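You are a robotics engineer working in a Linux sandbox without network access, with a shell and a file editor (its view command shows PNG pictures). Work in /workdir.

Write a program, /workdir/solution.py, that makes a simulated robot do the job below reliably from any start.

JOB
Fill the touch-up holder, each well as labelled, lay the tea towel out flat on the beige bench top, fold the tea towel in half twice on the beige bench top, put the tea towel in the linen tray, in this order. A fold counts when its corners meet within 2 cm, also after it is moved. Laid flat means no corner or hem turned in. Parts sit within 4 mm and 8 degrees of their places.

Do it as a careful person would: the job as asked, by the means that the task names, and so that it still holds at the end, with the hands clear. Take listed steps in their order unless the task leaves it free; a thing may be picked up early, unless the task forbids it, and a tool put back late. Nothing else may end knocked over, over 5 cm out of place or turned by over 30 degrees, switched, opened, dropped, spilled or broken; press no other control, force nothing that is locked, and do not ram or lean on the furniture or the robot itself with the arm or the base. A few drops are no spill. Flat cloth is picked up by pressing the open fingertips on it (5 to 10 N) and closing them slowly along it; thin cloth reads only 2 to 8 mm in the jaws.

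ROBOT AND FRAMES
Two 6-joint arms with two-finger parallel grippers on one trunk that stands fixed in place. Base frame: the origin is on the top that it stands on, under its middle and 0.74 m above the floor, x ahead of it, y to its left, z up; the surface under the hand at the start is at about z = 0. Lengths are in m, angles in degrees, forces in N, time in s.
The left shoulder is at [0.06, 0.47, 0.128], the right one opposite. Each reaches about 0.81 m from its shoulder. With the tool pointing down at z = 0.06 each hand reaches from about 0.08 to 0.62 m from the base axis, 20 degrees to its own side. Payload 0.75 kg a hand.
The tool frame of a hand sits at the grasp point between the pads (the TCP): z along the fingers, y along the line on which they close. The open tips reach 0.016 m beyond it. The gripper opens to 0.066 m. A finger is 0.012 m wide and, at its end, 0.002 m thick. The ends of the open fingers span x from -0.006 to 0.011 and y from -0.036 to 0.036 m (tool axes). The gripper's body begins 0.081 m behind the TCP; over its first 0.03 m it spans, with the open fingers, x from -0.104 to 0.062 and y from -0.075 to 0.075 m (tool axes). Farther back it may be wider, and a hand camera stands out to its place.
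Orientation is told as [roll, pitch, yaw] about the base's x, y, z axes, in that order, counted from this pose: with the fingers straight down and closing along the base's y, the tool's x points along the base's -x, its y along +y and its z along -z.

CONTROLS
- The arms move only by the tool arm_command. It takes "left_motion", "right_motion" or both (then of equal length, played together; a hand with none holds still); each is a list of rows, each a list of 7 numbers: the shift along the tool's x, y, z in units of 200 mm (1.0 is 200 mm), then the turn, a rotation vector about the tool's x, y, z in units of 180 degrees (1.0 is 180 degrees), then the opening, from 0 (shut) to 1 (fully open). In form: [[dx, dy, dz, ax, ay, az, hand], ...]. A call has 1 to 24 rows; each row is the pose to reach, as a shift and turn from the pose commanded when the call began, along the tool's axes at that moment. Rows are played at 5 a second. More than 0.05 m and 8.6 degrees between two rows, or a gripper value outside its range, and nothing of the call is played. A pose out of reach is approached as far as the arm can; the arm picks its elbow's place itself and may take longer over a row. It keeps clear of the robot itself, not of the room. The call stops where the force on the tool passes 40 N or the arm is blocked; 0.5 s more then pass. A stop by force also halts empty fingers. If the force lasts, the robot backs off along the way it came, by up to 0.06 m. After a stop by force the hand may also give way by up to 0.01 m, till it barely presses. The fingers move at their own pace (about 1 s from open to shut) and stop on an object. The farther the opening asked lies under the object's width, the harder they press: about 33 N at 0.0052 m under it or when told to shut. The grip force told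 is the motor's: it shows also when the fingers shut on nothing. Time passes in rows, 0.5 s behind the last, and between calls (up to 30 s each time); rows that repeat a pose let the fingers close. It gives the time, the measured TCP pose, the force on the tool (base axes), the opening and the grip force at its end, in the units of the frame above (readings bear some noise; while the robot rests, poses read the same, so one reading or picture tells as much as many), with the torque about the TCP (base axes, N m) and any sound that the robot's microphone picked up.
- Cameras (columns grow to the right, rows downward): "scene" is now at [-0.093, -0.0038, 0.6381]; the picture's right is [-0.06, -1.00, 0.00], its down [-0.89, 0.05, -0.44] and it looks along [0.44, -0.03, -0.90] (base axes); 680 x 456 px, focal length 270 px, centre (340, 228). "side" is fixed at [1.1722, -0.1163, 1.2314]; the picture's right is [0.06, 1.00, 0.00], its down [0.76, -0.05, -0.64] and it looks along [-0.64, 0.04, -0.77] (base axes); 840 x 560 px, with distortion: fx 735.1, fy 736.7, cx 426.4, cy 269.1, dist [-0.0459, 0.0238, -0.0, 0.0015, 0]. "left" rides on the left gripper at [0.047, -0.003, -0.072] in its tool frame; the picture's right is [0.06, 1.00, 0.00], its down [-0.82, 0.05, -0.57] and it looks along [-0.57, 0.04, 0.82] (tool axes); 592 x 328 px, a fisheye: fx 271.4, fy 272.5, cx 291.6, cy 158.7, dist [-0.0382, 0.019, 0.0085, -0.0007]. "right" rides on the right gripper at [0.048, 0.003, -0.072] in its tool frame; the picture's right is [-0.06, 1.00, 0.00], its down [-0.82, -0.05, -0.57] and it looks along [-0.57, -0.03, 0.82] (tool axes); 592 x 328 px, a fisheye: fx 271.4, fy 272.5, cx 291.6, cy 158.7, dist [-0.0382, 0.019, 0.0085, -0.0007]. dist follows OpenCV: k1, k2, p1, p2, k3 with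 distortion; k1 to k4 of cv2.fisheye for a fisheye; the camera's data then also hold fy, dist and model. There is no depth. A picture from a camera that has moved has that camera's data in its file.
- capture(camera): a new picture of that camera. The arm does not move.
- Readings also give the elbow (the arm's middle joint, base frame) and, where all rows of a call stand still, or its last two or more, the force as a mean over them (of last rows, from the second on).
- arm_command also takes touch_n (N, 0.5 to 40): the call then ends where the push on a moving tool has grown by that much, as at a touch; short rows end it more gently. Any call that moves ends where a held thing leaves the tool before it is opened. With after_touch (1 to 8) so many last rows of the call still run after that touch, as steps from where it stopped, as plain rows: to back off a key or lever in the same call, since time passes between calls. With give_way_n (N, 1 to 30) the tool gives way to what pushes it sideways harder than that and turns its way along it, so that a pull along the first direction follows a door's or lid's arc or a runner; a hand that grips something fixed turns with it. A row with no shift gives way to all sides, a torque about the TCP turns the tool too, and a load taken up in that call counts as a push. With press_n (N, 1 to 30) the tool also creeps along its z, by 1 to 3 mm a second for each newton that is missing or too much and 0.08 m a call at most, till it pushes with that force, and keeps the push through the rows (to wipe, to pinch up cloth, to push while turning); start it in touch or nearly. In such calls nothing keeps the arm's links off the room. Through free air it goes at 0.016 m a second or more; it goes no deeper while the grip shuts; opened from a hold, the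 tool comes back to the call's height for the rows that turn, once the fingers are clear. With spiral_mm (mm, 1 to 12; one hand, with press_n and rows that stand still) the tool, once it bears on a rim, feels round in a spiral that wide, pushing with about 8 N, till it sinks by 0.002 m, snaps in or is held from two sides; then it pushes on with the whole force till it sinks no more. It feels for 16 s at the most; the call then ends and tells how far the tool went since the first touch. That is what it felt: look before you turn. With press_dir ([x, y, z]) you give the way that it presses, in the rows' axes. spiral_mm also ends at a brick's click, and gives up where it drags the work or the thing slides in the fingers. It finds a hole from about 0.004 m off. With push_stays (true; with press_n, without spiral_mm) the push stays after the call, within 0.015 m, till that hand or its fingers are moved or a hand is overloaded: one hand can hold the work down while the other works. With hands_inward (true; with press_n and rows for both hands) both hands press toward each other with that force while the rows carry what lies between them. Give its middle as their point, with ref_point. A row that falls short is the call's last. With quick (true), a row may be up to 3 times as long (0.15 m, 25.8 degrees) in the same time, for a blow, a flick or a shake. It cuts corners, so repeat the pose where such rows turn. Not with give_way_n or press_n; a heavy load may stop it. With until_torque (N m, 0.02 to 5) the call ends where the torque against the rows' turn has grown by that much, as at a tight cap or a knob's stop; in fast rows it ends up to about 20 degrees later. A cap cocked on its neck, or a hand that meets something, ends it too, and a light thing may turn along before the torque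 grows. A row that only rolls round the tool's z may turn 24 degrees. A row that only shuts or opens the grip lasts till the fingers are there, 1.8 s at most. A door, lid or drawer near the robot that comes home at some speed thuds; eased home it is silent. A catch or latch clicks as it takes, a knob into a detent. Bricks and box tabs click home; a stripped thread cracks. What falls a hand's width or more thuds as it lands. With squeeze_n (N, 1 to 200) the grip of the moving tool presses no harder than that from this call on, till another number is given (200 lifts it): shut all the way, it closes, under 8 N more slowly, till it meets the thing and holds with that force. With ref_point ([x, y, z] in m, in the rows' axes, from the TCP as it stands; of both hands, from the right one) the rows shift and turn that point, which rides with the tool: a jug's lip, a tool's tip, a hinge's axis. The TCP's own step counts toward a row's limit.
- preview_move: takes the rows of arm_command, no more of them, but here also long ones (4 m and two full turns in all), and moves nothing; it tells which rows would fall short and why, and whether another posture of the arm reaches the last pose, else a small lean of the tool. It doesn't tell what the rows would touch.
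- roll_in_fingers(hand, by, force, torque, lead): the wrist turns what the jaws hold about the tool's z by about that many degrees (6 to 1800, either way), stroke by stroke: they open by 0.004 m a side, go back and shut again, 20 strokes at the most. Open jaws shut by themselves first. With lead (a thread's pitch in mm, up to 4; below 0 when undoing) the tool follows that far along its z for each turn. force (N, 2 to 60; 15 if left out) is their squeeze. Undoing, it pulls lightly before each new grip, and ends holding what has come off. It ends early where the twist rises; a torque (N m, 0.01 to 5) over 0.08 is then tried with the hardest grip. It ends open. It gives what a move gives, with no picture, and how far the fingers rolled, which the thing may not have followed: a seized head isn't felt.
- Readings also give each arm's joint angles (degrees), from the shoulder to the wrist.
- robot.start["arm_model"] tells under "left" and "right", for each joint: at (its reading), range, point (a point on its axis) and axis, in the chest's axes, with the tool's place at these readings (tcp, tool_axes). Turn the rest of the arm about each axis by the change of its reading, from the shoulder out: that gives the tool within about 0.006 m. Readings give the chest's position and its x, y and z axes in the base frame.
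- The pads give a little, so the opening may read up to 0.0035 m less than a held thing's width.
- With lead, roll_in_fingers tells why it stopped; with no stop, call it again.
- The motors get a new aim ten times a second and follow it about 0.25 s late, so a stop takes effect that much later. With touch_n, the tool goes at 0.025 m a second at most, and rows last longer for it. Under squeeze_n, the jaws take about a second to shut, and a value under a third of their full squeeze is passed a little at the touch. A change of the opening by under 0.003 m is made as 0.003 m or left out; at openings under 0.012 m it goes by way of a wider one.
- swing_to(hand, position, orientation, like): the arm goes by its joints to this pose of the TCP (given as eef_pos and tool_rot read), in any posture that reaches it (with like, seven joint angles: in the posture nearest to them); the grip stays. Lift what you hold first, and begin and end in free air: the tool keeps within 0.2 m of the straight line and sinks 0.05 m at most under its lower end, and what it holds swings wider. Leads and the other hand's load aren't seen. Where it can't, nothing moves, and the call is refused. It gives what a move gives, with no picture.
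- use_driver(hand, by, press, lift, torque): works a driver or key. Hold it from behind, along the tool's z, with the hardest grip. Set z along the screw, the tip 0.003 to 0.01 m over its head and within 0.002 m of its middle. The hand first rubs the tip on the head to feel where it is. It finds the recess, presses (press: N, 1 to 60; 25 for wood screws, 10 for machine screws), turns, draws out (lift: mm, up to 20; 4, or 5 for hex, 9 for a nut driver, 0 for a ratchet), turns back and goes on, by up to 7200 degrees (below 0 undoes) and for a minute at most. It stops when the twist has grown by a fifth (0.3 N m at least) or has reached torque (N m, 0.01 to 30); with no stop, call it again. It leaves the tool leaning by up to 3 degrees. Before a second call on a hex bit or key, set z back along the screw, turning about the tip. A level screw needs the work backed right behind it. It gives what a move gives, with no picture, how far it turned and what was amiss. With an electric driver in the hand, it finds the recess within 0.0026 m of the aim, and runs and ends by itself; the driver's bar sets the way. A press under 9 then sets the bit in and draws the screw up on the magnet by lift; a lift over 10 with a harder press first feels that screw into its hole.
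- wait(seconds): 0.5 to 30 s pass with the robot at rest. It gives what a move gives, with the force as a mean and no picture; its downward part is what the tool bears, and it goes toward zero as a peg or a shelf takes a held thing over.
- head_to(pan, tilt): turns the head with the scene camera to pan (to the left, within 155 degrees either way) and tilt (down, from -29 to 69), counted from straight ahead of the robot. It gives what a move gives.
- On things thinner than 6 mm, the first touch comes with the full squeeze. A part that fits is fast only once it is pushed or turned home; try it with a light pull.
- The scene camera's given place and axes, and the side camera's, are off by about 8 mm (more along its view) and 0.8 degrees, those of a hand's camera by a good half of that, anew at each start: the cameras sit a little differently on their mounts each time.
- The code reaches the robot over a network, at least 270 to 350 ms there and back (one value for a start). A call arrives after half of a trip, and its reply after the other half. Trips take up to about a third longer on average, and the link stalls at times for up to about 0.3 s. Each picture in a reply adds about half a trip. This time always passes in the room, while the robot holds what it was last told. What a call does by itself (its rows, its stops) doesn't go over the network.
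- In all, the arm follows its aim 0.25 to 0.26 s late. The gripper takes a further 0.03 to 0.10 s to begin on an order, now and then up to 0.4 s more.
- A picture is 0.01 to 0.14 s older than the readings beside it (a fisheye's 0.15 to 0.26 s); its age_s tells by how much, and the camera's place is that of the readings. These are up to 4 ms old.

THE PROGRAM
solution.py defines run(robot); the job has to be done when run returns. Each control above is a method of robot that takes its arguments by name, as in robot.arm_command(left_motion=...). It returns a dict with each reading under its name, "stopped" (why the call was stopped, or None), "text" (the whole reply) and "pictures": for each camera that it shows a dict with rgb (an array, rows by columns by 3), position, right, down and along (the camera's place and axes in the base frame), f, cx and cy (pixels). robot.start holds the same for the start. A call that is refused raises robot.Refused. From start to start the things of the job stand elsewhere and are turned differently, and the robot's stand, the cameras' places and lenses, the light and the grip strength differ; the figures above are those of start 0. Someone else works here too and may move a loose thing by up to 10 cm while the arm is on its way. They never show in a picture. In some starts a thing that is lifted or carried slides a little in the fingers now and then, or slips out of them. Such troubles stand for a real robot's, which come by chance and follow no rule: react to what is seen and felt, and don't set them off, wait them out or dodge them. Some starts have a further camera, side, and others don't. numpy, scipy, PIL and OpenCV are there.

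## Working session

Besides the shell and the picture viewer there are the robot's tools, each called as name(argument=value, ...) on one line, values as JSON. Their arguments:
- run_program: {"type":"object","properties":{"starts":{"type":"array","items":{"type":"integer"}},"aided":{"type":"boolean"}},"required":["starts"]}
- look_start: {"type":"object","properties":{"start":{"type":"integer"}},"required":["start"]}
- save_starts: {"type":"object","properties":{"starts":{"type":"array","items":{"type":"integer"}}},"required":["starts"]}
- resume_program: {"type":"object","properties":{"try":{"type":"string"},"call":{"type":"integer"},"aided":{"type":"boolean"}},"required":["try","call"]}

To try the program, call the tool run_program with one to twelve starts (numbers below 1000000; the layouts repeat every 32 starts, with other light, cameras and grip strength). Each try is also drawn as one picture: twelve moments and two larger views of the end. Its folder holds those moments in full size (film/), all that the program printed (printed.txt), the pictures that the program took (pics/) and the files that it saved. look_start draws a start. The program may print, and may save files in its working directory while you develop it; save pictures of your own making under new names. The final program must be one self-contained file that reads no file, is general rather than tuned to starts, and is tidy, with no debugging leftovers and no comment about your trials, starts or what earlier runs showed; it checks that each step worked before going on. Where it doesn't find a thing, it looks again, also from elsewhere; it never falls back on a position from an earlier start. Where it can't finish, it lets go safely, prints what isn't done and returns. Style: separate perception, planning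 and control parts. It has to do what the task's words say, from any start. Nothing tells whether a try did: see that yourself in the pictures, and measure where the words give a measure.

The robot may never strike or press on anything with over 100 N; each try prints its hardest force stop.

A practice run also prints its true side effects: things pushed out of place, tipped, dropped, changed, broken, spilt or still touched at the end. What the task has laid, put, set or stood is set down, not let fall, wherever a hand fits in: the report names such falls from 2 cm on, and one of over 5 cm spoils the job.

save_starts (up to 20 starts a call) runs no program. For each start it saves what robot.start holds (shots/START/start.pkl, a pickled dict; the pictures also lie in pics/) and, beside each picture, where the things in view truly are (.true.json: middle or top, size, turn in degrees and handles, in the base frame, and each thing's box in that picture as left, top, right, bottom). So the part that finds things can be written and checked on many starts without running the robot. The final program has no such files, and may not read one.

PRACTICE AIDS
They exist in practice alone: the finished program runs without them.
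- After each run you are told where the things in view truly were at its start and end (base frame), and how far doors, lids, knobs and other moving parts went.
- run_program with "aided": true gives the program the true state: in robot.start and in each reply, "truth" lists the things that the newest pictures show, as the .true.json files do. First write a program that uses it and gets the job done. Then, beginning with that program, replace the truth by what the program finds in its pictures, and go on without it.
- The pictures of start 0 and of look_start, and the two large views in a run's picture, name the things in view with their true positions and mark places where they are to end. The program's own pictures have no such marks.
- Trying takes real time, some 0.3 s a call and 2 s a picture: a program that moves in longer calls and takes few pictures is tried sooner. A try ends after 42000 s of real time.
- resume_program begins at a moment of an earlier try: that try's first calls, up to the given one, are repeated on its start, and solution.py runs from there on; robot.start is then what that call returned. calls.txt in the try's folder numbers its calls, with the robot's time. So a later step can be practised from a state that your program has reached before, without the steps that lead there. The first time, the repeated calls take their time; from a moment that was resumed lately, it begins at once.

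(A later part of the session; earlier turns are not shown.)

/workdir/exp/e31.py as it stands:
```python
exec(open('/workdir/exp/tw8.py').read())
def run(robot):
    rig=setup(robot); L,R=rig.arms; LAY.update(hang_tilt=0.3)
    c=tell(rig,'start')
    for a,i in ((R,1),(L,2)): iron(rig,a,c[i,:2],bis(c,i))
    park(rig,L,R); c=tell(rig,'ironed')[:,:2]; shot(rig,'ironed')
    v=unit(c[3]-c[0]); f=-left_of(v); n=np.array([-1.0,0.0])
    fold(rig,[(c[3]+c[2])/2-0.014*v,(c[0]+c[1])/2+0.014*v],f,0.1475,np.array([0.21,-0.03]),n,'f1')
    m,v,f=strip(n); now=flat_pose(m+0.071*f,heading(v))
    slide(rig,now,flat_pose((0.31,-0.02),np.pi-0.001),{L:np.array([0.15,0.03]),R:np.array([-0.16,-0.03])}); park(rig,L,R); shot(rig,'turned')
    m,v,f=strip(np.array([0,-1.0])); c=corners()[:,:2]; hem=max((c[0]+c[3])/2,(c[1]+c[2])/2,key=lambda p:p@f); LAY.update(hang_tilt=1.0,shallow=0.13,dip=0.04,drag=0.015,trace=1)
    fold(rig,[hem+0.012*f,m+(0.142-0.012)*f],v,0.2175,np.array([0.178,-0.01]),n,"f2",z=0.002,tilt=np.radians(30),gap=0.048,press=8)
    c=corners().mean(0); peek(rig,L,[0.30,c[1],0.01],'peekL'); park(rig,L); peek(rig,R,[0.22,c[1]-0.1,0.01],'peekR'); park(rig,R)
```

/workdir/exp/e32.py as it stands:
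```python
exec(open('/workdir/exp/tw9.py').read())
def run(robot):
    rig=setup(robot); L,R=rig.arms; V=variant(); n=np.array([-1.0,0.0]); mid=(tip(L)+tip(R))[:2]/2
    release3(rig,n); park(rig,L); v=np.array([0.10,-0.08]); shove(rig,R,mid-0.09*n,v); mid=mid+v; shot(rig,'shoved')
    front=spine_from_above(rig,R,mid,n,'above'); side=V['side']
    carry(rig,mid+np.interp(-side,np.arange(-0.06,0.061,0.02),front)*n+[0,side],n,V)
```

View /workdir/tmp/a.png

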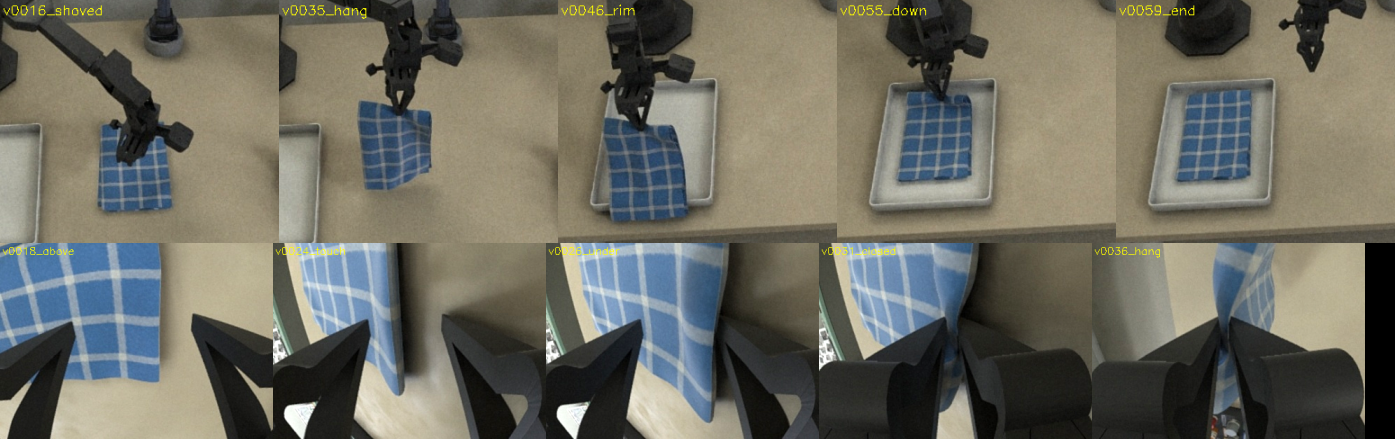

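```bash
cd /workdir; cat src/51_fill.py; cat dev/util.py; grep -n "^def \|^class \|^[A-Z_]* =" src/21_see_holder.py src/22_see_containers.py
```

```text
# ======================================================================================
# The job: filling the holder
# ======================================================================================

class Stock:
    """What is known of where the holder and the containers are."""

    def __init__(self, arms, holder, bench):
        self.arms, self.holder, self.bench = arms, holder, bench
        self.loose, self.seated, self.astray = {}, set(), set()

    def missing(self):
        return [kind for kind in KINDS if kind not in self.seated and kind not in self.loose]

    def seat(self, kind):
        return seat_in(self.holder, kind)

    def obstacles(self, without=None):
        containers = {**self.loose, **{kind: self.seat(kind) for kind in self.seated}}
        containers.pop(without, None)
        return Obstacles(self.arms, self.holder, containers)

    def on_holder(self, points):
        return (np.abs((points[..., :2] - self.holder.p[:2]) @ self.holder.R[:2, :2]) < HOLDER_HALF).all(axis=-1)

    def on_bench(self, points):
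        xy = points[..., :2]
        off_robot = (length(xy) > 0.06) & (length(xy - self.arms[0].shoulder[:2]) > 0.10)
        return ~self.on_holder(xy) & off_robot & ((xy < self.bench) & (xy > [-0.09, -0.26])).all(axis=-1)

    def hide_seated(self, view):
        block(view, [part for kind in self.seated for part in container_parts(kind, self.seat(kind))])

    def find(self, view, centre=np.zeros(2), reach=1.0):
        """The containers that a view shows within reach of a place; those gone astray may lie anywhere."""
        def within(area):
            return lambda points: area(points) & (length(points[..., :2] - centre[:2]) < reach)

        self.hide_seated(view)
        candidates = []
        for kind in set(KINDS) - self.seated:
            candidates += container_candidates(view, kind, within(self.on_bench), 0.0, kind in self.astray)
            if kind in self.astray:
                candidates += container_candidates(view, kind, within(self.on_holder), HOLDER_TOP, True)
        return best_candidates(candidates)

    def survey(self, view):
        """Starts afresh from a picture of the head camera."""
        seen = holder_in_overview(view, self.seated) or self.holder
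        if length(seen.p - self.holder.p) > 0.003 or length(turn_between(seen.R, self.holder.R)) > 0.04:
            self.holder = seen
        found = self.find(view)
        for kind, (pose, score) in found.items(): log('survey', kind.name, pose.p, '%.2f' % score, 'stands' if stands(pose) else np.degrees(heading(pose.R[:, 2])))  # dev
        self.loose = {kind: pose for kind, (pose, score) in found.items() if score > 0.35}

    def update_near(self, view, point):
        """Notes the containers that a hand camera shows near a point; returns their kinds."""
        noted = set()
        for kind, (pose, score) in self.find(view, point, 0.14).items():
            as_known = kind in self.loose and length(pose.p - self.loose[kind].p) < 0.015
            if as_known or score > 0.5:
                fit = refine_resting(view, kind, pose)
                log('  near', kind.name, fit.pose.p, '%.2f %.2f' % (score, fit.share), as_known, 'stands' if stands(pose) else np.degrees(heading(fit.pose.R[:, 2])))  # dev
                if fit.share > (0.4 if as_known else 0.55):
                    self.loose[kind] = fit.pose
                    noted.add(kind)
        return noted

    def track_holder(self, view):
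        """Corrects the holder's pose from a hand camera's picture; false if it is not about where it was."""
        self.hide_seated(view)
        camera = camera_against_holder(view, self.holder, [0.002, 0.002, 0.0007, 0.003, 0.003, 0.008],
                                       (5, 3, 2, 1.5), share=0.55)
        show_edges('holder', view)  # dev
        if camera is not None:
            R = view.pose.R @ camera.R.T
            self.holder = Pose(view.pose.p - R @ camera.p, R)
        return camera is not None


class Filling:
    """Puts the containers into their wells with the left hand."""

    SEARCH_SPOTS = np.array([(0.25, 0.45), (0.45, 0.52), (0.25, 0.28), (0.06, 0.26), (0.10, 0.10), (0.30, 0.08)])
    TRIES = 6

    def __init__(self, rig, holder, bench):
        self.rig, self.arm, self.kinematics = rig, rig.left, rig.left.kinematics
        self.stock = Stock([arm.kinematics for arm in rig.arms], holder, bench)
        self.kind = self.held = None

    def run(self):
        failures = dict.fromkeys(KINDS, 0)
        self.look_round()
        while any(failures[kind] < self.TRIES for kind in self.stock.loose):
            kind = self.next_kind(failures)
            try:
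                self.handle(kind)
            except Trouble as trouble:
                log('TROUBLE', trouble, DEV.get('truth', {}).get(kind.name))  # dev
                failures[kind] += 1
                self.stock.astray.add(kind)
                self.empty_hand()
                self.look_round()
        park(self.rig, self.arm)
        left_out = [kind.name for kind in KINDS if kind not in self.stock.seated]
        if left_out:
            raise Trouble("not in the holder: " + ", ".join(left_out))

    def handle(self, kind):
        """Takes a container to its well or, if it lies, to where it can stand."""
        self.look_at(kind)
        standing = stands(self.stock.loose[kind])
        self.take(kind)
        if standing:
            setting = self.carry_to_well()
            self.insert(setting.pose.R)
            self.let_go(setting.gap)
            self.check_seated(kind)
        else:
            self.set_aside()
            raise Trouble(f"the {kind.name} has to be taken anew")

    # Finding and choosing

    def look_round(self):
        """Surveys the bench with the head camera, and with the hand's camera while containers are missing."""
        park(self.rig, self.arm)
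        view = self.rig.overview()
        dump('survey', dict(view=view_state(view), holder=tuple(self.stock.holder), bench=self.stock.bench, truth=DEV.get('truth')))  # dev
        self.stock.survey(view)
        self.stock.astray.update(self.stock.missing())
        for spot in at(self.SEARCH_SPOTS, 0.0):
            if self.stock.missing():
                for pose in calibration_poses(self.kinematics, spot, 1):
                    self.cross_to(pose, gap=FULL_GAP)
                    self.stock.update_near(self.rig.look(self.arm), spot)

    def plan(self, kind):
        obstacles, container = self.stock.obstacles(without=kind), self.stock.loose[kind]
        if stands(container):
            return plan_grasp(self.kinematics, obstacles, kind, container, self.stock.seat(kind))
        return plan_righting(self.kinematics, obstacles, kind, container)

    def next_kind(self, failures):
        """The lowest container that the hand has room to take."""
        rooms = {}
        for kind in sorted(self.stock.loose, key=lambda kind: (failures[kind] // 2, kind.height)):
            if failures[kind] < self.TRIES:
                grasp = self.plan(kind)
                room = grasp.clearance if grasp else -1.0
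                if room > 0.007:
                    return kind
                rooms[kind] = room - 0.005 * failures[kind]
        return max(rooms, key=rooms.get)

    # Taking and leaving a container

    def cross_to(self, goal, **options):
        load = container_parts(self.kind, self.held) if self.kind else []
        points = np.vstack([hand_skin(round(max(self.arm.gap, options.get("gap", 0.0)), 3))] + load)
        route = plan_crossing(self.kinematics, self.stock.obstacles(), points, self.arm.pose, goal)
        if self.rig.move(self.arm, *route, rest=1, **options):
            raise Trouble("the arm was stopped on its way")
        self.rig.regain_command(self.arm)

    def look_at(self, kind):
        """Looks at the container from above, and again while it is not where it was thought to be."""
        for _ in range(3):
            grasp, before = self.plan(kind), self.stock.loose[kind]
            if grasp is None:
                raise Trouble(f"the {kind.name} is out of reach")
            self.cross_to(raised(grasp.pose, 0.16), gap=FULL_GAP)
            if kind not in self.stock.update_near(self.rig.look(self.arm), before.p):
                break
            if length(self.stock.loose[kind].p - before.p) < 0.015:
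                return
        raise Trouble(f"the {kind.name} is not where it was")

    def take(self, kind):
        rig, arm, known = self.rig, self.arm, self.stock.loose[kind]
        grasp = self.plan(kind)
        if grasp is None or grasp.clearance < 0.0:
            raise Trouble(f"there is no room to take the {kind.name}")
        log('TAKE', kind.name, grasp.pose.p, 'clearance %.3f' % grasp.clearance, np.degrees(turn_between(FINGERS_DOWN, grasp.pose.R)).round())  # dev
        top = np.vstack(container_parts(kind, known))[:, 2].max()
        over = raised(grasp.pose, top + TIP_LENGTH + 0.014)
        if length(turn_between(arm.aim.R, over.R)) > 0.5:
            self.cross_to(raised(over, 0.16))
        rig.move(arm, raised(over, max(arm.aim.p[2], over.p[2] + 0.025)), gap=grasp.gap)
        rig.move(arm, over, speed=0.1)
        view = rig.look(arm)
        container, score = search_near(view, coloured_like(view, kind), kind, known, 0.005, 0.001)
        container, share, _ = refine_resting(view, kind, container)
        log('  over', (container.p - known.p) * 1000, '%.2f %.2f' % (score, share)); show_edges('over', view)  # dev
        if score < 0.25:
            raise Trouble(f"the {kind.name} is not where it was")
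        goal = compose(container, relative(known, grasp.pose))
        rig.home_in(arm, raised(goal, over.p[2] - 0.008), speed=0.06)
        rig.home_in(arm, goal, touch_n=9)
        log('  at grasp', (arm.pose.p - goal.p) * 1000)  # dev
        if arm.pose.p[2] > goal.p[2] + 0.008:
            raise Trouble(f"the fingers met something on the way to the {kind.name}")
        rig.grip([arm], 0.0, squeeze_n=200)
        held = relative(arm.pose, container)
        self.check_grip(kind)
        self.kind, self.held = kind, Pose(held.p * [1, 0, 1], held.R)
        del self.stock.loose[kind]
        rig.shift(arm, 0.045 * UP, speed=0.12, rest=1)
        self.look_in_hand()

    def check_grip(self, kind):
        if not -0.005 < self.arm.gap - 2 * kind.radius < 0.003:
            self.kind = None
            raise Trouble(f"the {kind.name} is not in the fingers")

    def look_in_hand(self):
        """Notes how the container now sits in the fingers; returns the picture."""
        view = self.rig.look(self.arm)
        self.check_grip(self.kind)
        self.held = find_held(view, self.kind, self.arm.pose, self.held) or self.held
        block(view, container_parts(self.kind, compose(self.arm.pose, self.held)))
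        return view

    def let_go(self, gap):
        self.rig.grip([self.arm], gap)
        self.kind = None
        self.rig.shift(self.arm, 0.085 * UP, speed=0.1, rest=1)

    def set_aside(self):
        """Leaves the held container on a free part of the bench."""
        setting = plan_setting_aside(self.kinematics, self.stock.obstacles(), self.kind, self.held)
        if setting is None:
            raise Trouble(f"there is no place for the {self.kind.name}")
        goal = setting.pose
        self.cross_to(raised(goal, goal.p[2] + 0.07))
        self.rig.move(self.arm, raised(goal, goal.p[2] + 0.03), speed=0.1)
        self.rig.home_in(self.arm, raised(goal, goal.p[2] - 0.015), touch_n=4)
        self.let_go(setting.gap)

    def empty_hand(self):
        if self.kind is not None and self.arm.gap > 0.01:
            self.set_aside()
        elif self.arm.told_gap == 0:
            self.let_go(min(self.arm.gap + 0.012, FULL_GAP))
        self.kind = None

    # Setting a container into its well

    def carry_to_well(self):
        """Brings the container over its well; returns the plan for setting it."""
        stock, kind = self.stock, self.kind
        for _ in range(3):
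            setting = plan_setting(self.kinematics, stock.obstacles(), kind, self.held, stock.seat(kind).p)
            if setting is None:
                raise Trouble(f"the well of the {kind.name} is out of reach")
            self.cross_to(raised(setting.pose, setting.pose.p[2] + 0.07))
            if stock.track_holder(self.look_in_hand()):
                return setting
            park(self.rig, self.arm)
            stock.survey(self.rig.overview())
            stock.loose.pop(kind, None)
        raise Trouble("the holder is not where it was")

    def hover(self, R, height, shift=0.0):
        """The tool pose that holds the container over its well, its bottom at a height over the holder."""
        return tool_for(self.held, placed(self.stock.holder, at(WELLS[self.kind], HOLDER_TOP + height)) + shift, R)

    def offset(self):
        """Where the container's bottom is from the middle of its well's mouth."""
        return compose(self.arm.pose, self.held).p - placed(self.stock.holder, at(WELLS[self.kind], HOLDER_TOP))

    def line_up(self, R):
        """Brings the bottom to just over the well, always by the same approach so that the joints trail alike."""
        aside = 0.006 * at(left_of(direction(self.kinematics.azimuth(self.arm.pose.p))), 0.0)
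        shift, height = np.zeros(3), 0.012
        for attempt in range(5):
            self.rig.move(self.arm, self.hover(R, 0.05, shift + aside), self.hover(R, 0.025, shift),
                          self.hover(R, height, shift), speed=0.08, rest=1)
            if attempt == 0 and not self.stock.track_holder(self.look_in_hand()):
                raise Trouble("the holder is not where it was")
            offset = self.offset()
            log('  line', (offset * 1000).round(1))  # dev
            if length(offset[:2]) < 0.0008 + 0.0002 * attempt:
                break
            shift, height = shift - 0.7 / (1 + 0.4 * attempt) * (offset - height * UP), 0.007

    def insert(self, R):
        rig, arm = self.rig, self.arm
        depth = HOLDER_TOP - WELL_FLOOR
        for attempt in range(4):
            self.line_up(R)
            rig.shift(arm, -(self.offset()[2] + depth + 0.006) * UP, touch_n=7)
            log('  down', (self.offset() * 1000).round(1), arm.force)  # dev
            if attempt and self.offset()[2] > -0.0015:
                rig.grip([arm], 0.0, rows=2, press_n=6, spiral_mm=2, press_dir=(-UP @ arm.command.R).tolist())
                log('  spiral', (self.offset() * 1000).round(1), arm.force)  # dev
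            for _ in range(2):
                if 0.005 - depth < self.offset()[2] < -0.0015:
                    rig.home_in(arm, self.hover(R, -depth - 0.006), touch_n=12)
                    log('  on down', (self.offset() * 1000).round(1), arm.force)  # dev
            self.check_grip(self.kind)
            if self.offset()[2] < 0.009 - depth:
                return
            rig.shift(arm, 0.06 * UP, speed=0.08)
            rig.regain_command(arm)
        raise Trouble(f"the {self.kind.name} does not go into its well")

    def check_seated(self, kind):
        """Looks whether the container fits the floor of its well better than the holder's top."""
        view, seat = self.rig.look(self.arm), self.stock.seat(kind)
        fit = coloured_like(view, kind)
        inside, on_top = (search_near(view, fit, kind, raised(seat, z), 0.004, 0.001)[1] for z in (seat.p[2], HOLDER_TOP))
        log('  seated %.2f %.2f' % (inside, on_top))  # dev
        if inside < max(0.25, 0.8 * on_top):
            raise Trouble(f"the {kind.name} is not in its well")
        self.stock.seated.add(kind)
import sys; sys.path.insert(0,'/workdir/dev')
from sol import *
import json,glob
NAMES=['cleaner bottle', 'swab tube', 'cavity paint pot', 'primer pot', 'thinner bottle', 'polish jar', 'grease pot', 'brush tube', 'sanding paste pot']
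def start(s):
    st=pickle.load(open(f'/workdir/shots/{s}/start.pkl','rb')); th={}
    for f in glob.glob(f'/workdir/shots/{s}/pics/*.true.json'):
        for t in json.load(open(f))['things']: th[t['name']]=t
    return st,th
def rpy(v): return Rotation.from_euler('xyz',v,degrees=True).as_matrix()@FINGERS_DOWN
def montage(ims,cols,path='/workdir/tmp/a.png',scale=1,bgr=False):
    ims=[np.ascontiguousarray(i if i.ndim==3 else np.dstack([i]*3)) for i in ims]
    H=max(i.shape[0] for i in ims); W=max(i.shape[1] for i in ims)
    ims=[np.pad(i,((0,H-i.shape[0]),(0,W-i.shape[1]),(0,0))) for i in ims]
    while len(ims)%cols: ims.append(ims[0]*0)
    M=np.vstack([np.hstack(ims[i:i+cols]) for i in range(0,len(ims),cols)])
    if scale!=1: M=cv2.resize(M,None,fx=scale,fy=scale,interpolation=cv2.INTER_AREA if scale<1 else cv2.INTER_CUBIC)
    cv2.imwrite(path,M if bgr else M[...,::-1])
def mkview(d):
    v=View.__new__(View)
    for k,x in d.items(): setattr(v,k,Pose(*x) if isinstance(x,tuple) else x)
    b=bench_colour_in(v); balance(v,BENCH_COLOUR if b is None else b); return v
KN={k.name:k for k in KINDS}
src/21_see_holder.py:10:KINDS = [
src/21_see_holder.py:21:HOLDER_HALF = np.array([0.094, 0.090])
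src/21_see_holder.py:22:HOLDER_TOP = 0.032
src/21_see_holder.py:23:WELL_FLOOR = 0.006
src/21_see_holder.py:24:WELL_PLAY = 0.0007
src/21_see_holder.py:25:LABEL_HALF = np.array([0.00575, 0.0253])
src/21_see_holder.py:26:WELLS = {kind: np.array([-0.005 + 0.061 * (i // 3 - 1), 0.060 * (i % 3 - 1)]) for i, kind in enumerate(KINDS)}
src/21_see_holder.py:27:LABELS = {kind: well + [0.029, 0.0] for kind, well in WELLS.items()}
src/21_see_holder.py:30:def holder_parts(holder):
src/21_see_holder.py:35:def holder_look(xy):
src/21_see_holder.py:44:def holder_features(colours):
src/21_see_holder.py:51:def search_holder(view, centre, reach, yaws, cell):
src/21_see_holder.py:73:def holder_edges(eye):
src/21_see_holder.py:92:def camera_against_holder(view, holder, spread, reaches, share=0.7):
src/21_see_holder.py:117:def holder_seen_from(view, camera):
src/21_see_holder.py:125:JOINT_SPREAD = np.radians([1.0, 1.0, 1.0, 2.5, 1.5, 1.5])
src/21_see_holder.py:126:MOUNT_SPREAD = np.array([0.0006] * 3 + [0.007] * 3)
src/21_see_holder.py:129:def solve_calibration(sightings, holder):
src/22_see_containers.py:7:BAND = 1
src/22_see_containers.py:11:def profile(kind):
src/22_see_containers.py:19:def container_parts(kind, pose):
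src/22_see_containers.py:24:def middle_of(kind, pose):
src/22_see_containers.py:28:def stands(pose):
src/22_see_containers.py:32:def lying_pose(kind, middle, toward):
src/22_see_containers.py:38:def is_white(kind):
src/22_see_containers.py:42:def coloured_like(view, kind):
src/22_see_containers.py:48:def section_map(view, kind, pose):
src/22_see_containers.py:59:def edge_pixels(view, points, onward):
src/22_see_containers.py:65:def container_edges(view, kind, pose, with_band=False):
src/22_see_containers.py:96:def outline_scores(view, fit, kind, pose, turns, shifts, pivot):
src/22_see_containers.py:115:def search_near(view, fit, kind, pose, reach, step):
src/22_see_containers.py:122:def fit_container(view, kind, pose, axes, pivot, spread):
src/22_see_containers.py:145:def colour_seeds(view, fit, kind, free):
src/22_see_containers.py:158:def container_candidates(view, kind, free, level, fallen):
src/22_see_containers.py:174:def best_candidates(candidates):
src/22_see_containers.py:185:def refine_resting(view, kind, pose):
src/22_see_containers.py:193:def find_held(view, kind, tool, held):
src/22_see_containers.py:221:def seat_in(holder, kind):
src/22_see_containers.py:225:def holder_in_overview(view, seated=()):
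```

```bash
cd /workdir && ls && wc -l src/*.py exp/tw*.py exp/e11.py exp/e31.py exp/e32.py && cat build.py && cat src/00_head.py src/10_geometry.py
```

```text
build.py
dev
exp
pics
runs
shots
solution.py
src
start0
tmp
    31 src/00_head.py
   234 src/10_geometry.py
   228 src/20_see_base.py
   153 src/21_see_holder.py
   233 src/22_see_containers.py
   197 src/30_plan.py
   176 src/40_control.py
    90 src/50_setup.py
   319 src/51_fill.py
   107 exp/tw.py
   252 exp/tw2.py
    75 exp/tw3.py
   138 exp/tw4.py
    69 exp/tw5.py
   113 exp/tw6.py
    64 exp/tw7.py
    60 exp/tw8.py
    62 exp/tw9.py
    25 exp/e11.py
    13 exp/e31.py
     6 exp/e32.py
  2645 total
import sys,glob,re
mode=sys.argv[1] if len(sys.argv)>1 else 'dev'
txt=''.join(open(f).read() for f in sorted(glob.glob('/workdir/src/*.py')))
if mode=='release':
    txt=''.join(l for l in txt.splitlines(True) if not l.rstrip().endswith('# dev'))
    open('/workdir/solution.py','w').write(txt)
else:
    open('/workdir/dev/sol.py','w').write(txt)
    if mode!='lib':
        if len(sys.argv)>2: txt+='\n\n'+open(sys.argv[2]).read()
        open('/workdir/solution.py','w').write(txt)
compile(txt,'solution.py','exec')
print('built',mode,len(txt.splitlines()),'lines')
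"""Fill the touch-up holder, lay the tea towel flat, fold it twice and put it in the linen tray.

The file has five parts: geometry, perception, planning, control and the job itself.
Lengths are in metres and angles in radians unless a name or a call says degrees.
"""
import copy
import functools
import itertools
from collections import namedtuple

import cv2
import numpy as np
from scipy import ndimage
from scipy.optimize import least_squares
from scipy.spatial.transform import Rotation
import os, pickle, sys, time  # dev
np.set_printoptions(suppress=True, precision=4, linewidth=200)  # dev
DEV = dict(n=0, t=0.0, f=None, calls=0, robot=None)  # dev
def log(*a):  # dev
    if DEV['f'] is None: DEV['f'] = open('log.txt', 'a') if DEV['robot'] else sys.stdout  # dev
    print('[%d %.0f]' % (DEV['calls'], DEV['t']), *a, file=DEV['f'], flush=True)  # dev
def dump(name, obj):  # dev
    if DEV['robot']: pickle.dump(obj, open('d%04d_%s.pkl' % (DEV['calls'], name), 'wb'))  # dev
def show(name, rgb):  # dev
    if DEV['robot']: cv2.imwrite('v%04d_%s.jpg' % (DEV['calls'], name), np.ascontiguousarray(rgb[..., ::-1]))  # dev
def show_edges(name, view):  # dev
    im = np.where(view.blocked[..., None] > 0, view.rgb // 2 + np.uint8([40, 0, 0]), view.rgb).astype(np.uint8)  # dev
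    im = cv2.resize(im, None, fx=2, fy=2, interpolation=cv2.INTER_CUBIC)  # dev
    for (u, v), ok in zip(*DEV['edges']): cv2.circle(im, (int((u * 2 + .5) * 8), int((v * 2 + .5) * 8)), 8, (0, 255, 0) if ok else (255, 0, 0), -1, shift=3)  # dev
    show(name, im); return im  # dev
def view_state(v): return {k: (tuple(x) if isinstance(x, Pose) else x) for k, x in vars(v).items() if k != 'colour'}  # dev


# ======================================================================================
# Geometry: poses, the arms' kinematics and the cameras
# ======================================================================================

UP = np.array([0.0, 0.0, 1.0])
FINGERS_DOWN = np.diag([-1.0, 1.0, -1.0])
FULL_GAP = 0.066
TIP_LENGTH = 0.016
FINGERTIP = np.array([0.004, 0.0, TIP_LENGTH])

Pose = namedtuple("Pose", "p R")


def unit(v):
    v = np.asarray(v, float)
    return v / np.maximum(np.linalg.norm(v, axis=-1, keepdims=True), 1e-12)


def length(v):
    return np.linalg.norm(v, axis=-1)


def at(xy, z):
    """Points at height z over the given places."""
    xy = np.asarray(xy, float)[..., :2]
    return np.concatenate([xy, np.broadcast_to(z, xy.shape[:-1])[..., None]], axis=-1)


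def heading(v):
    return np.arctan2(v[1], v[0])


def direction(angle):
    return np.stack([np.cos(angle), np.sin(angle)], axis=-1)


def left_of(v):
    return np.stack([-v[..., 1], v[..., 0]], axis=-1)


def wrap(angle, period=2 * np.pi):
    return (angle + period / 2) % period - period / 2


def turn(vector):
    return Rotation.from_rotvec(vector).as_matrix()


def turn_between(a, b):
    """The rotation vector, in base axes, that takes orientation a to orientation b."""
    return Rotation.from_matrix(b @ a.T).as_rotvec()


def about_y(a):
    c, s = np.cos(a), np.sin(a)
    return np.array([[c, 0, s], [0, 1, 0], [-s, 0, c]])


def about_z(a):
    c, s = np.cos(a), np.sin(a)
    return np.array([[c, -s, 0], [s, c, 0], [0, 0, 1]])


def pointing_down(yaw, lean=0.0, lean_heading=None):
    """A tool orientation: fingers down, then leant so that they point toward lean_heading."""
    toward = yaw if lean_heading is None else lean_heading
    axis = np.array([np.sin(toward), -np.cos(toward), 0.0])
    return turn(axis * lean) @ about_z(yaw) @ FINGERS_DOWN


def blend(a, b, t):
    return Pose(a.p + t * (b.p - a.p), turn(t * turn_between(a.R, b.R)) @ a.R)


def compose(a, b):
    return Pose(a.p + a.R @ b.p, a.R @ b.R)


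def relative(a, b):
    """Pose b as seen from pose a."""
    return Pose(a.R.T @ (b.p - a.p), a.R.T @ b.R)


def nudged(pose, shift_and_turn):
    return Pose(pose.p + shift_and_turn[:3], turn(shift_and_turn[3:]) @ pose.R)


def pivoted(pose, pivot, shift_and_turn):
    """A pose turned about a pivot, and shifted."""
    R = turn(shift_and_turn[3:])
    return Pose(pivot + shift_and_turn[:3] + R @ (pose.p - pivot), R @ pose.R)


def flat_pose(xy, yaw=0.0, z=0.0):
    return Pose(at(xy, z), about_z(yaw))


def placed(pose, points):
    return pose.p + np.asarray(points) @ pose.R.T


class Kinematics:
    """One arm's joints, and the fixed errors between its readings and its true pose."""

    UPPER_ARM = np.array([0.06, 0.0, 0.30])
    FOREARM = 0.30
    HAND = 0.20
    LIMITS = np.radians([[-175, 175], [-104, 70], [2, 178], [-175, 175], [-105, 126], [-175, 175]])

    def __init__(self, side):
        self.mirror = 1.0 if side == "right" else -1.0
        self.shoulder = np.array([0.06, -0.47 * self.mirror, 0.128])
        self.joint_errors = np.zeros(6)

    def from_readings(self, degrees):
        m = self.mirror
        return np.radians(np.delete(degrees, 2)) * [m, 1, 1, m, 1, m]

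    def links(self, q):
        """The elbow, the wrist and the tool pose."""
        waist = about_z(q[0])
        elbow = self.shoulder + waist @ about_y(q[1]) @ self.UPPER_ARM
        forearm = waist @ about_y(q[1] + q[2])
        wrist = elbow + self.FOREARM * forearm[:, 2]
        R = forearm @ about_z(q[3]) @ about_y(q[4]) @ about_z(q[5])
        return elbow, wrist, Pose(wrist + self.HAND * R[:, 2], R)

    def forward(self, q):
        return self.links(q)[2]

    def inverse(self, pose):
        """The elbow-up joints for a pose; a pose beyond reach gives the stretched arm."""
        d = pose.p - self.HAND * pose.R[:, 2] - self.shoulder
        upper, fore, span = length(self.UPPER_ARM), self.FOREARM, length(d)
        crank = np.arctan2(self.UPPER_ARM[0], self.UPPER_ARM[2])
        inner = np.arccos(np.clip((upper ** 2 + span ** 2 - fore ** 2) / (2 * upper * span), -1, 1))
        bend = np.arccos(np.clip((span ** 2 - upper ** 2 - fore ** 2) / (2 * upper * fore), -1, 1))
        q = np.zeros(6)
        q[:3] = heading(d), np.arctan2(length(d[:2]), d[2]) - inner - crank, bend + crank
        w = (about_z(q[0]) @ about_y(q[1] + q[2])).T @ pose.R
        q[3:] = np.arctan2(w[1, 2], w[0, 2]), np.arccos(np.clip(w[2, 2], -1, 1)), np.arctan2(w[2, 1], -w[2, 0])
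        return q

    def margin(self, pose):
        """How far the pose keeps the joints from their limits and from stretched postures."""
        q = self.inverse(pose)
        low, high = self.LIMITS.T
        stretched = q[2] - np.radians(26)
        straight_wrist = q[4] - np.radians(15)
        rolled = np.radians(100) - abs(q[3])
        return min((q - low).min(), (high - q).min(), stretched, straight_wrist, rolled)

    def shifted(self, pose, q, errors):
        a, b = self.forward(q), self.forward(q + errors)
        return Pose(pose.p + b.p - a.p, b.R @ a.R.T @ pose.R)

    def true_pose(self, read, q):
        return self.shifted(read, q, self.joint_errors)

    def read_pose(self, true):
        """The reading that the arm shows when the tool truly is at this pose."""
        return self.shifted(true, self.inverse(true), -self.joint_errors)

    def azimuth(self, point):
        return heading(np.asarray(point)[:2] - self.shoulder[:2])


class View:
    """A picture with the lens and the pose of the camera that took it."""

    def __init__(self, picture):
        self.rgb = np.asarray(picture["rgb"])
        u, _, v = np.linalg.svd(np.array([picture["right"], picture["down"], picture["along"]], float).T)
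        self.given = self.pose = Pose(np.array(picture["position"], float), u @ v)
        self.focal = np.array([picture["f"], picture.get("fy", picture["f"])], float)
        self.centre = np.array([picture["cx"], picture["cy"]], float)
        self.fisheye = np.array(picture["dist"], float) if picture.get("model") == "fisheye" else None
        self.blocked = np.zeros(self.rgb.shape[:2], np.uint8)
        if self.fisheye is not None:
            rows, cols = np.indices(self.blocked.shape)
            self.blocked[np.hypot(cols - self.centre[0], rows - self.centre[1]) > 0.48 * self.rgb.shape[1]] = 1

    def _bend(self, angle):
        return 1 + np.polyval(np.append(self.fisheye[::-1], 0.0), angle ** 2)

    def pixels(self, local):
        if self.fisheye is None:
            return local[..., :2] / np.maximum(local[..., 2:], 1e-3) * self.focal + self.centre
        radius = np.maximum(length(local[..., :2]), 1e-9)
        angle = np.minimum(np.arctan2(radius, local[..., 2]), 1.5)
        return local[..., :2] * (angle * self._bend(angle) / radius)[..., None] * self.focal + self.centre

    def project(self, points):
        return self.pixels((np.asarray(points, float) - self.pose.p) @ self.pose.R)

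    def local_rays(self, uv):
        m = (np.asarray(uv, float) - self.centre) / self.focal
        if self.fisheye is None:
            return unit(at(m, 1.0))
        angle = bent = np.maximum(length(m), 1e-9)
        for _ in range(8):
            angle = bent / self._bend(angle)
        return at(m * (np.sin(angle) / bent)[..., None], np.cos(angle))

    def rays(self, uv):
        return self.local_rays(uv) @ self.pose.R.T

    def on_level(self, uv, z):
        """Where the rays through these pixels meet the level plane at height z."""
        rays = self.rays(uv)
        return self.pose.p + rays * ((z - self.pose.p[2]) / np.minimum(rays[..., 2], -1e-3))[..., None]

    def sample(self, image, uv, outside=0.0):
        """Values of an image of this view's size at pixel positions of any shape."""
        uv = np.asarray(uv, np.float32)
        flat = uv.reshape(-1, 2)
        grid = np.resize(flat, (len(flat) // 1024 + 1, 1024, 2))
        values = cv2.remap(image, grid, None, cv2.INTER_LINEAR, borderValue=(outside,) * 4)
        return values.reshape((-1,) + image.shape[2:])[:len(flat)].reshape(uv.shape[:-1] + image.shape[2:])

    def sees(self, uv):
        return self.sample(self.blocked.astype(np.float32), uv, outside=1.0) < 0.01

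    def outline_of(self, points):
        """A mask of the convex body that these points span."""
        mask = np.zeros_like(self.blocked)
        points = np.asarray(points, float).reshape(-1, 3)
        points = points[(points - self.pose.p) @ self.pose.R[:, 2] > 0.005]
        if len(points) > 2:
            hull = cv2.convexHull(np.round(np.clip(self.project(points), -2000, 2000) * 8).astype(np.int32))
            cv2.fillConvexPoly(mask, hull, 1, shift=3)
        return mask
```

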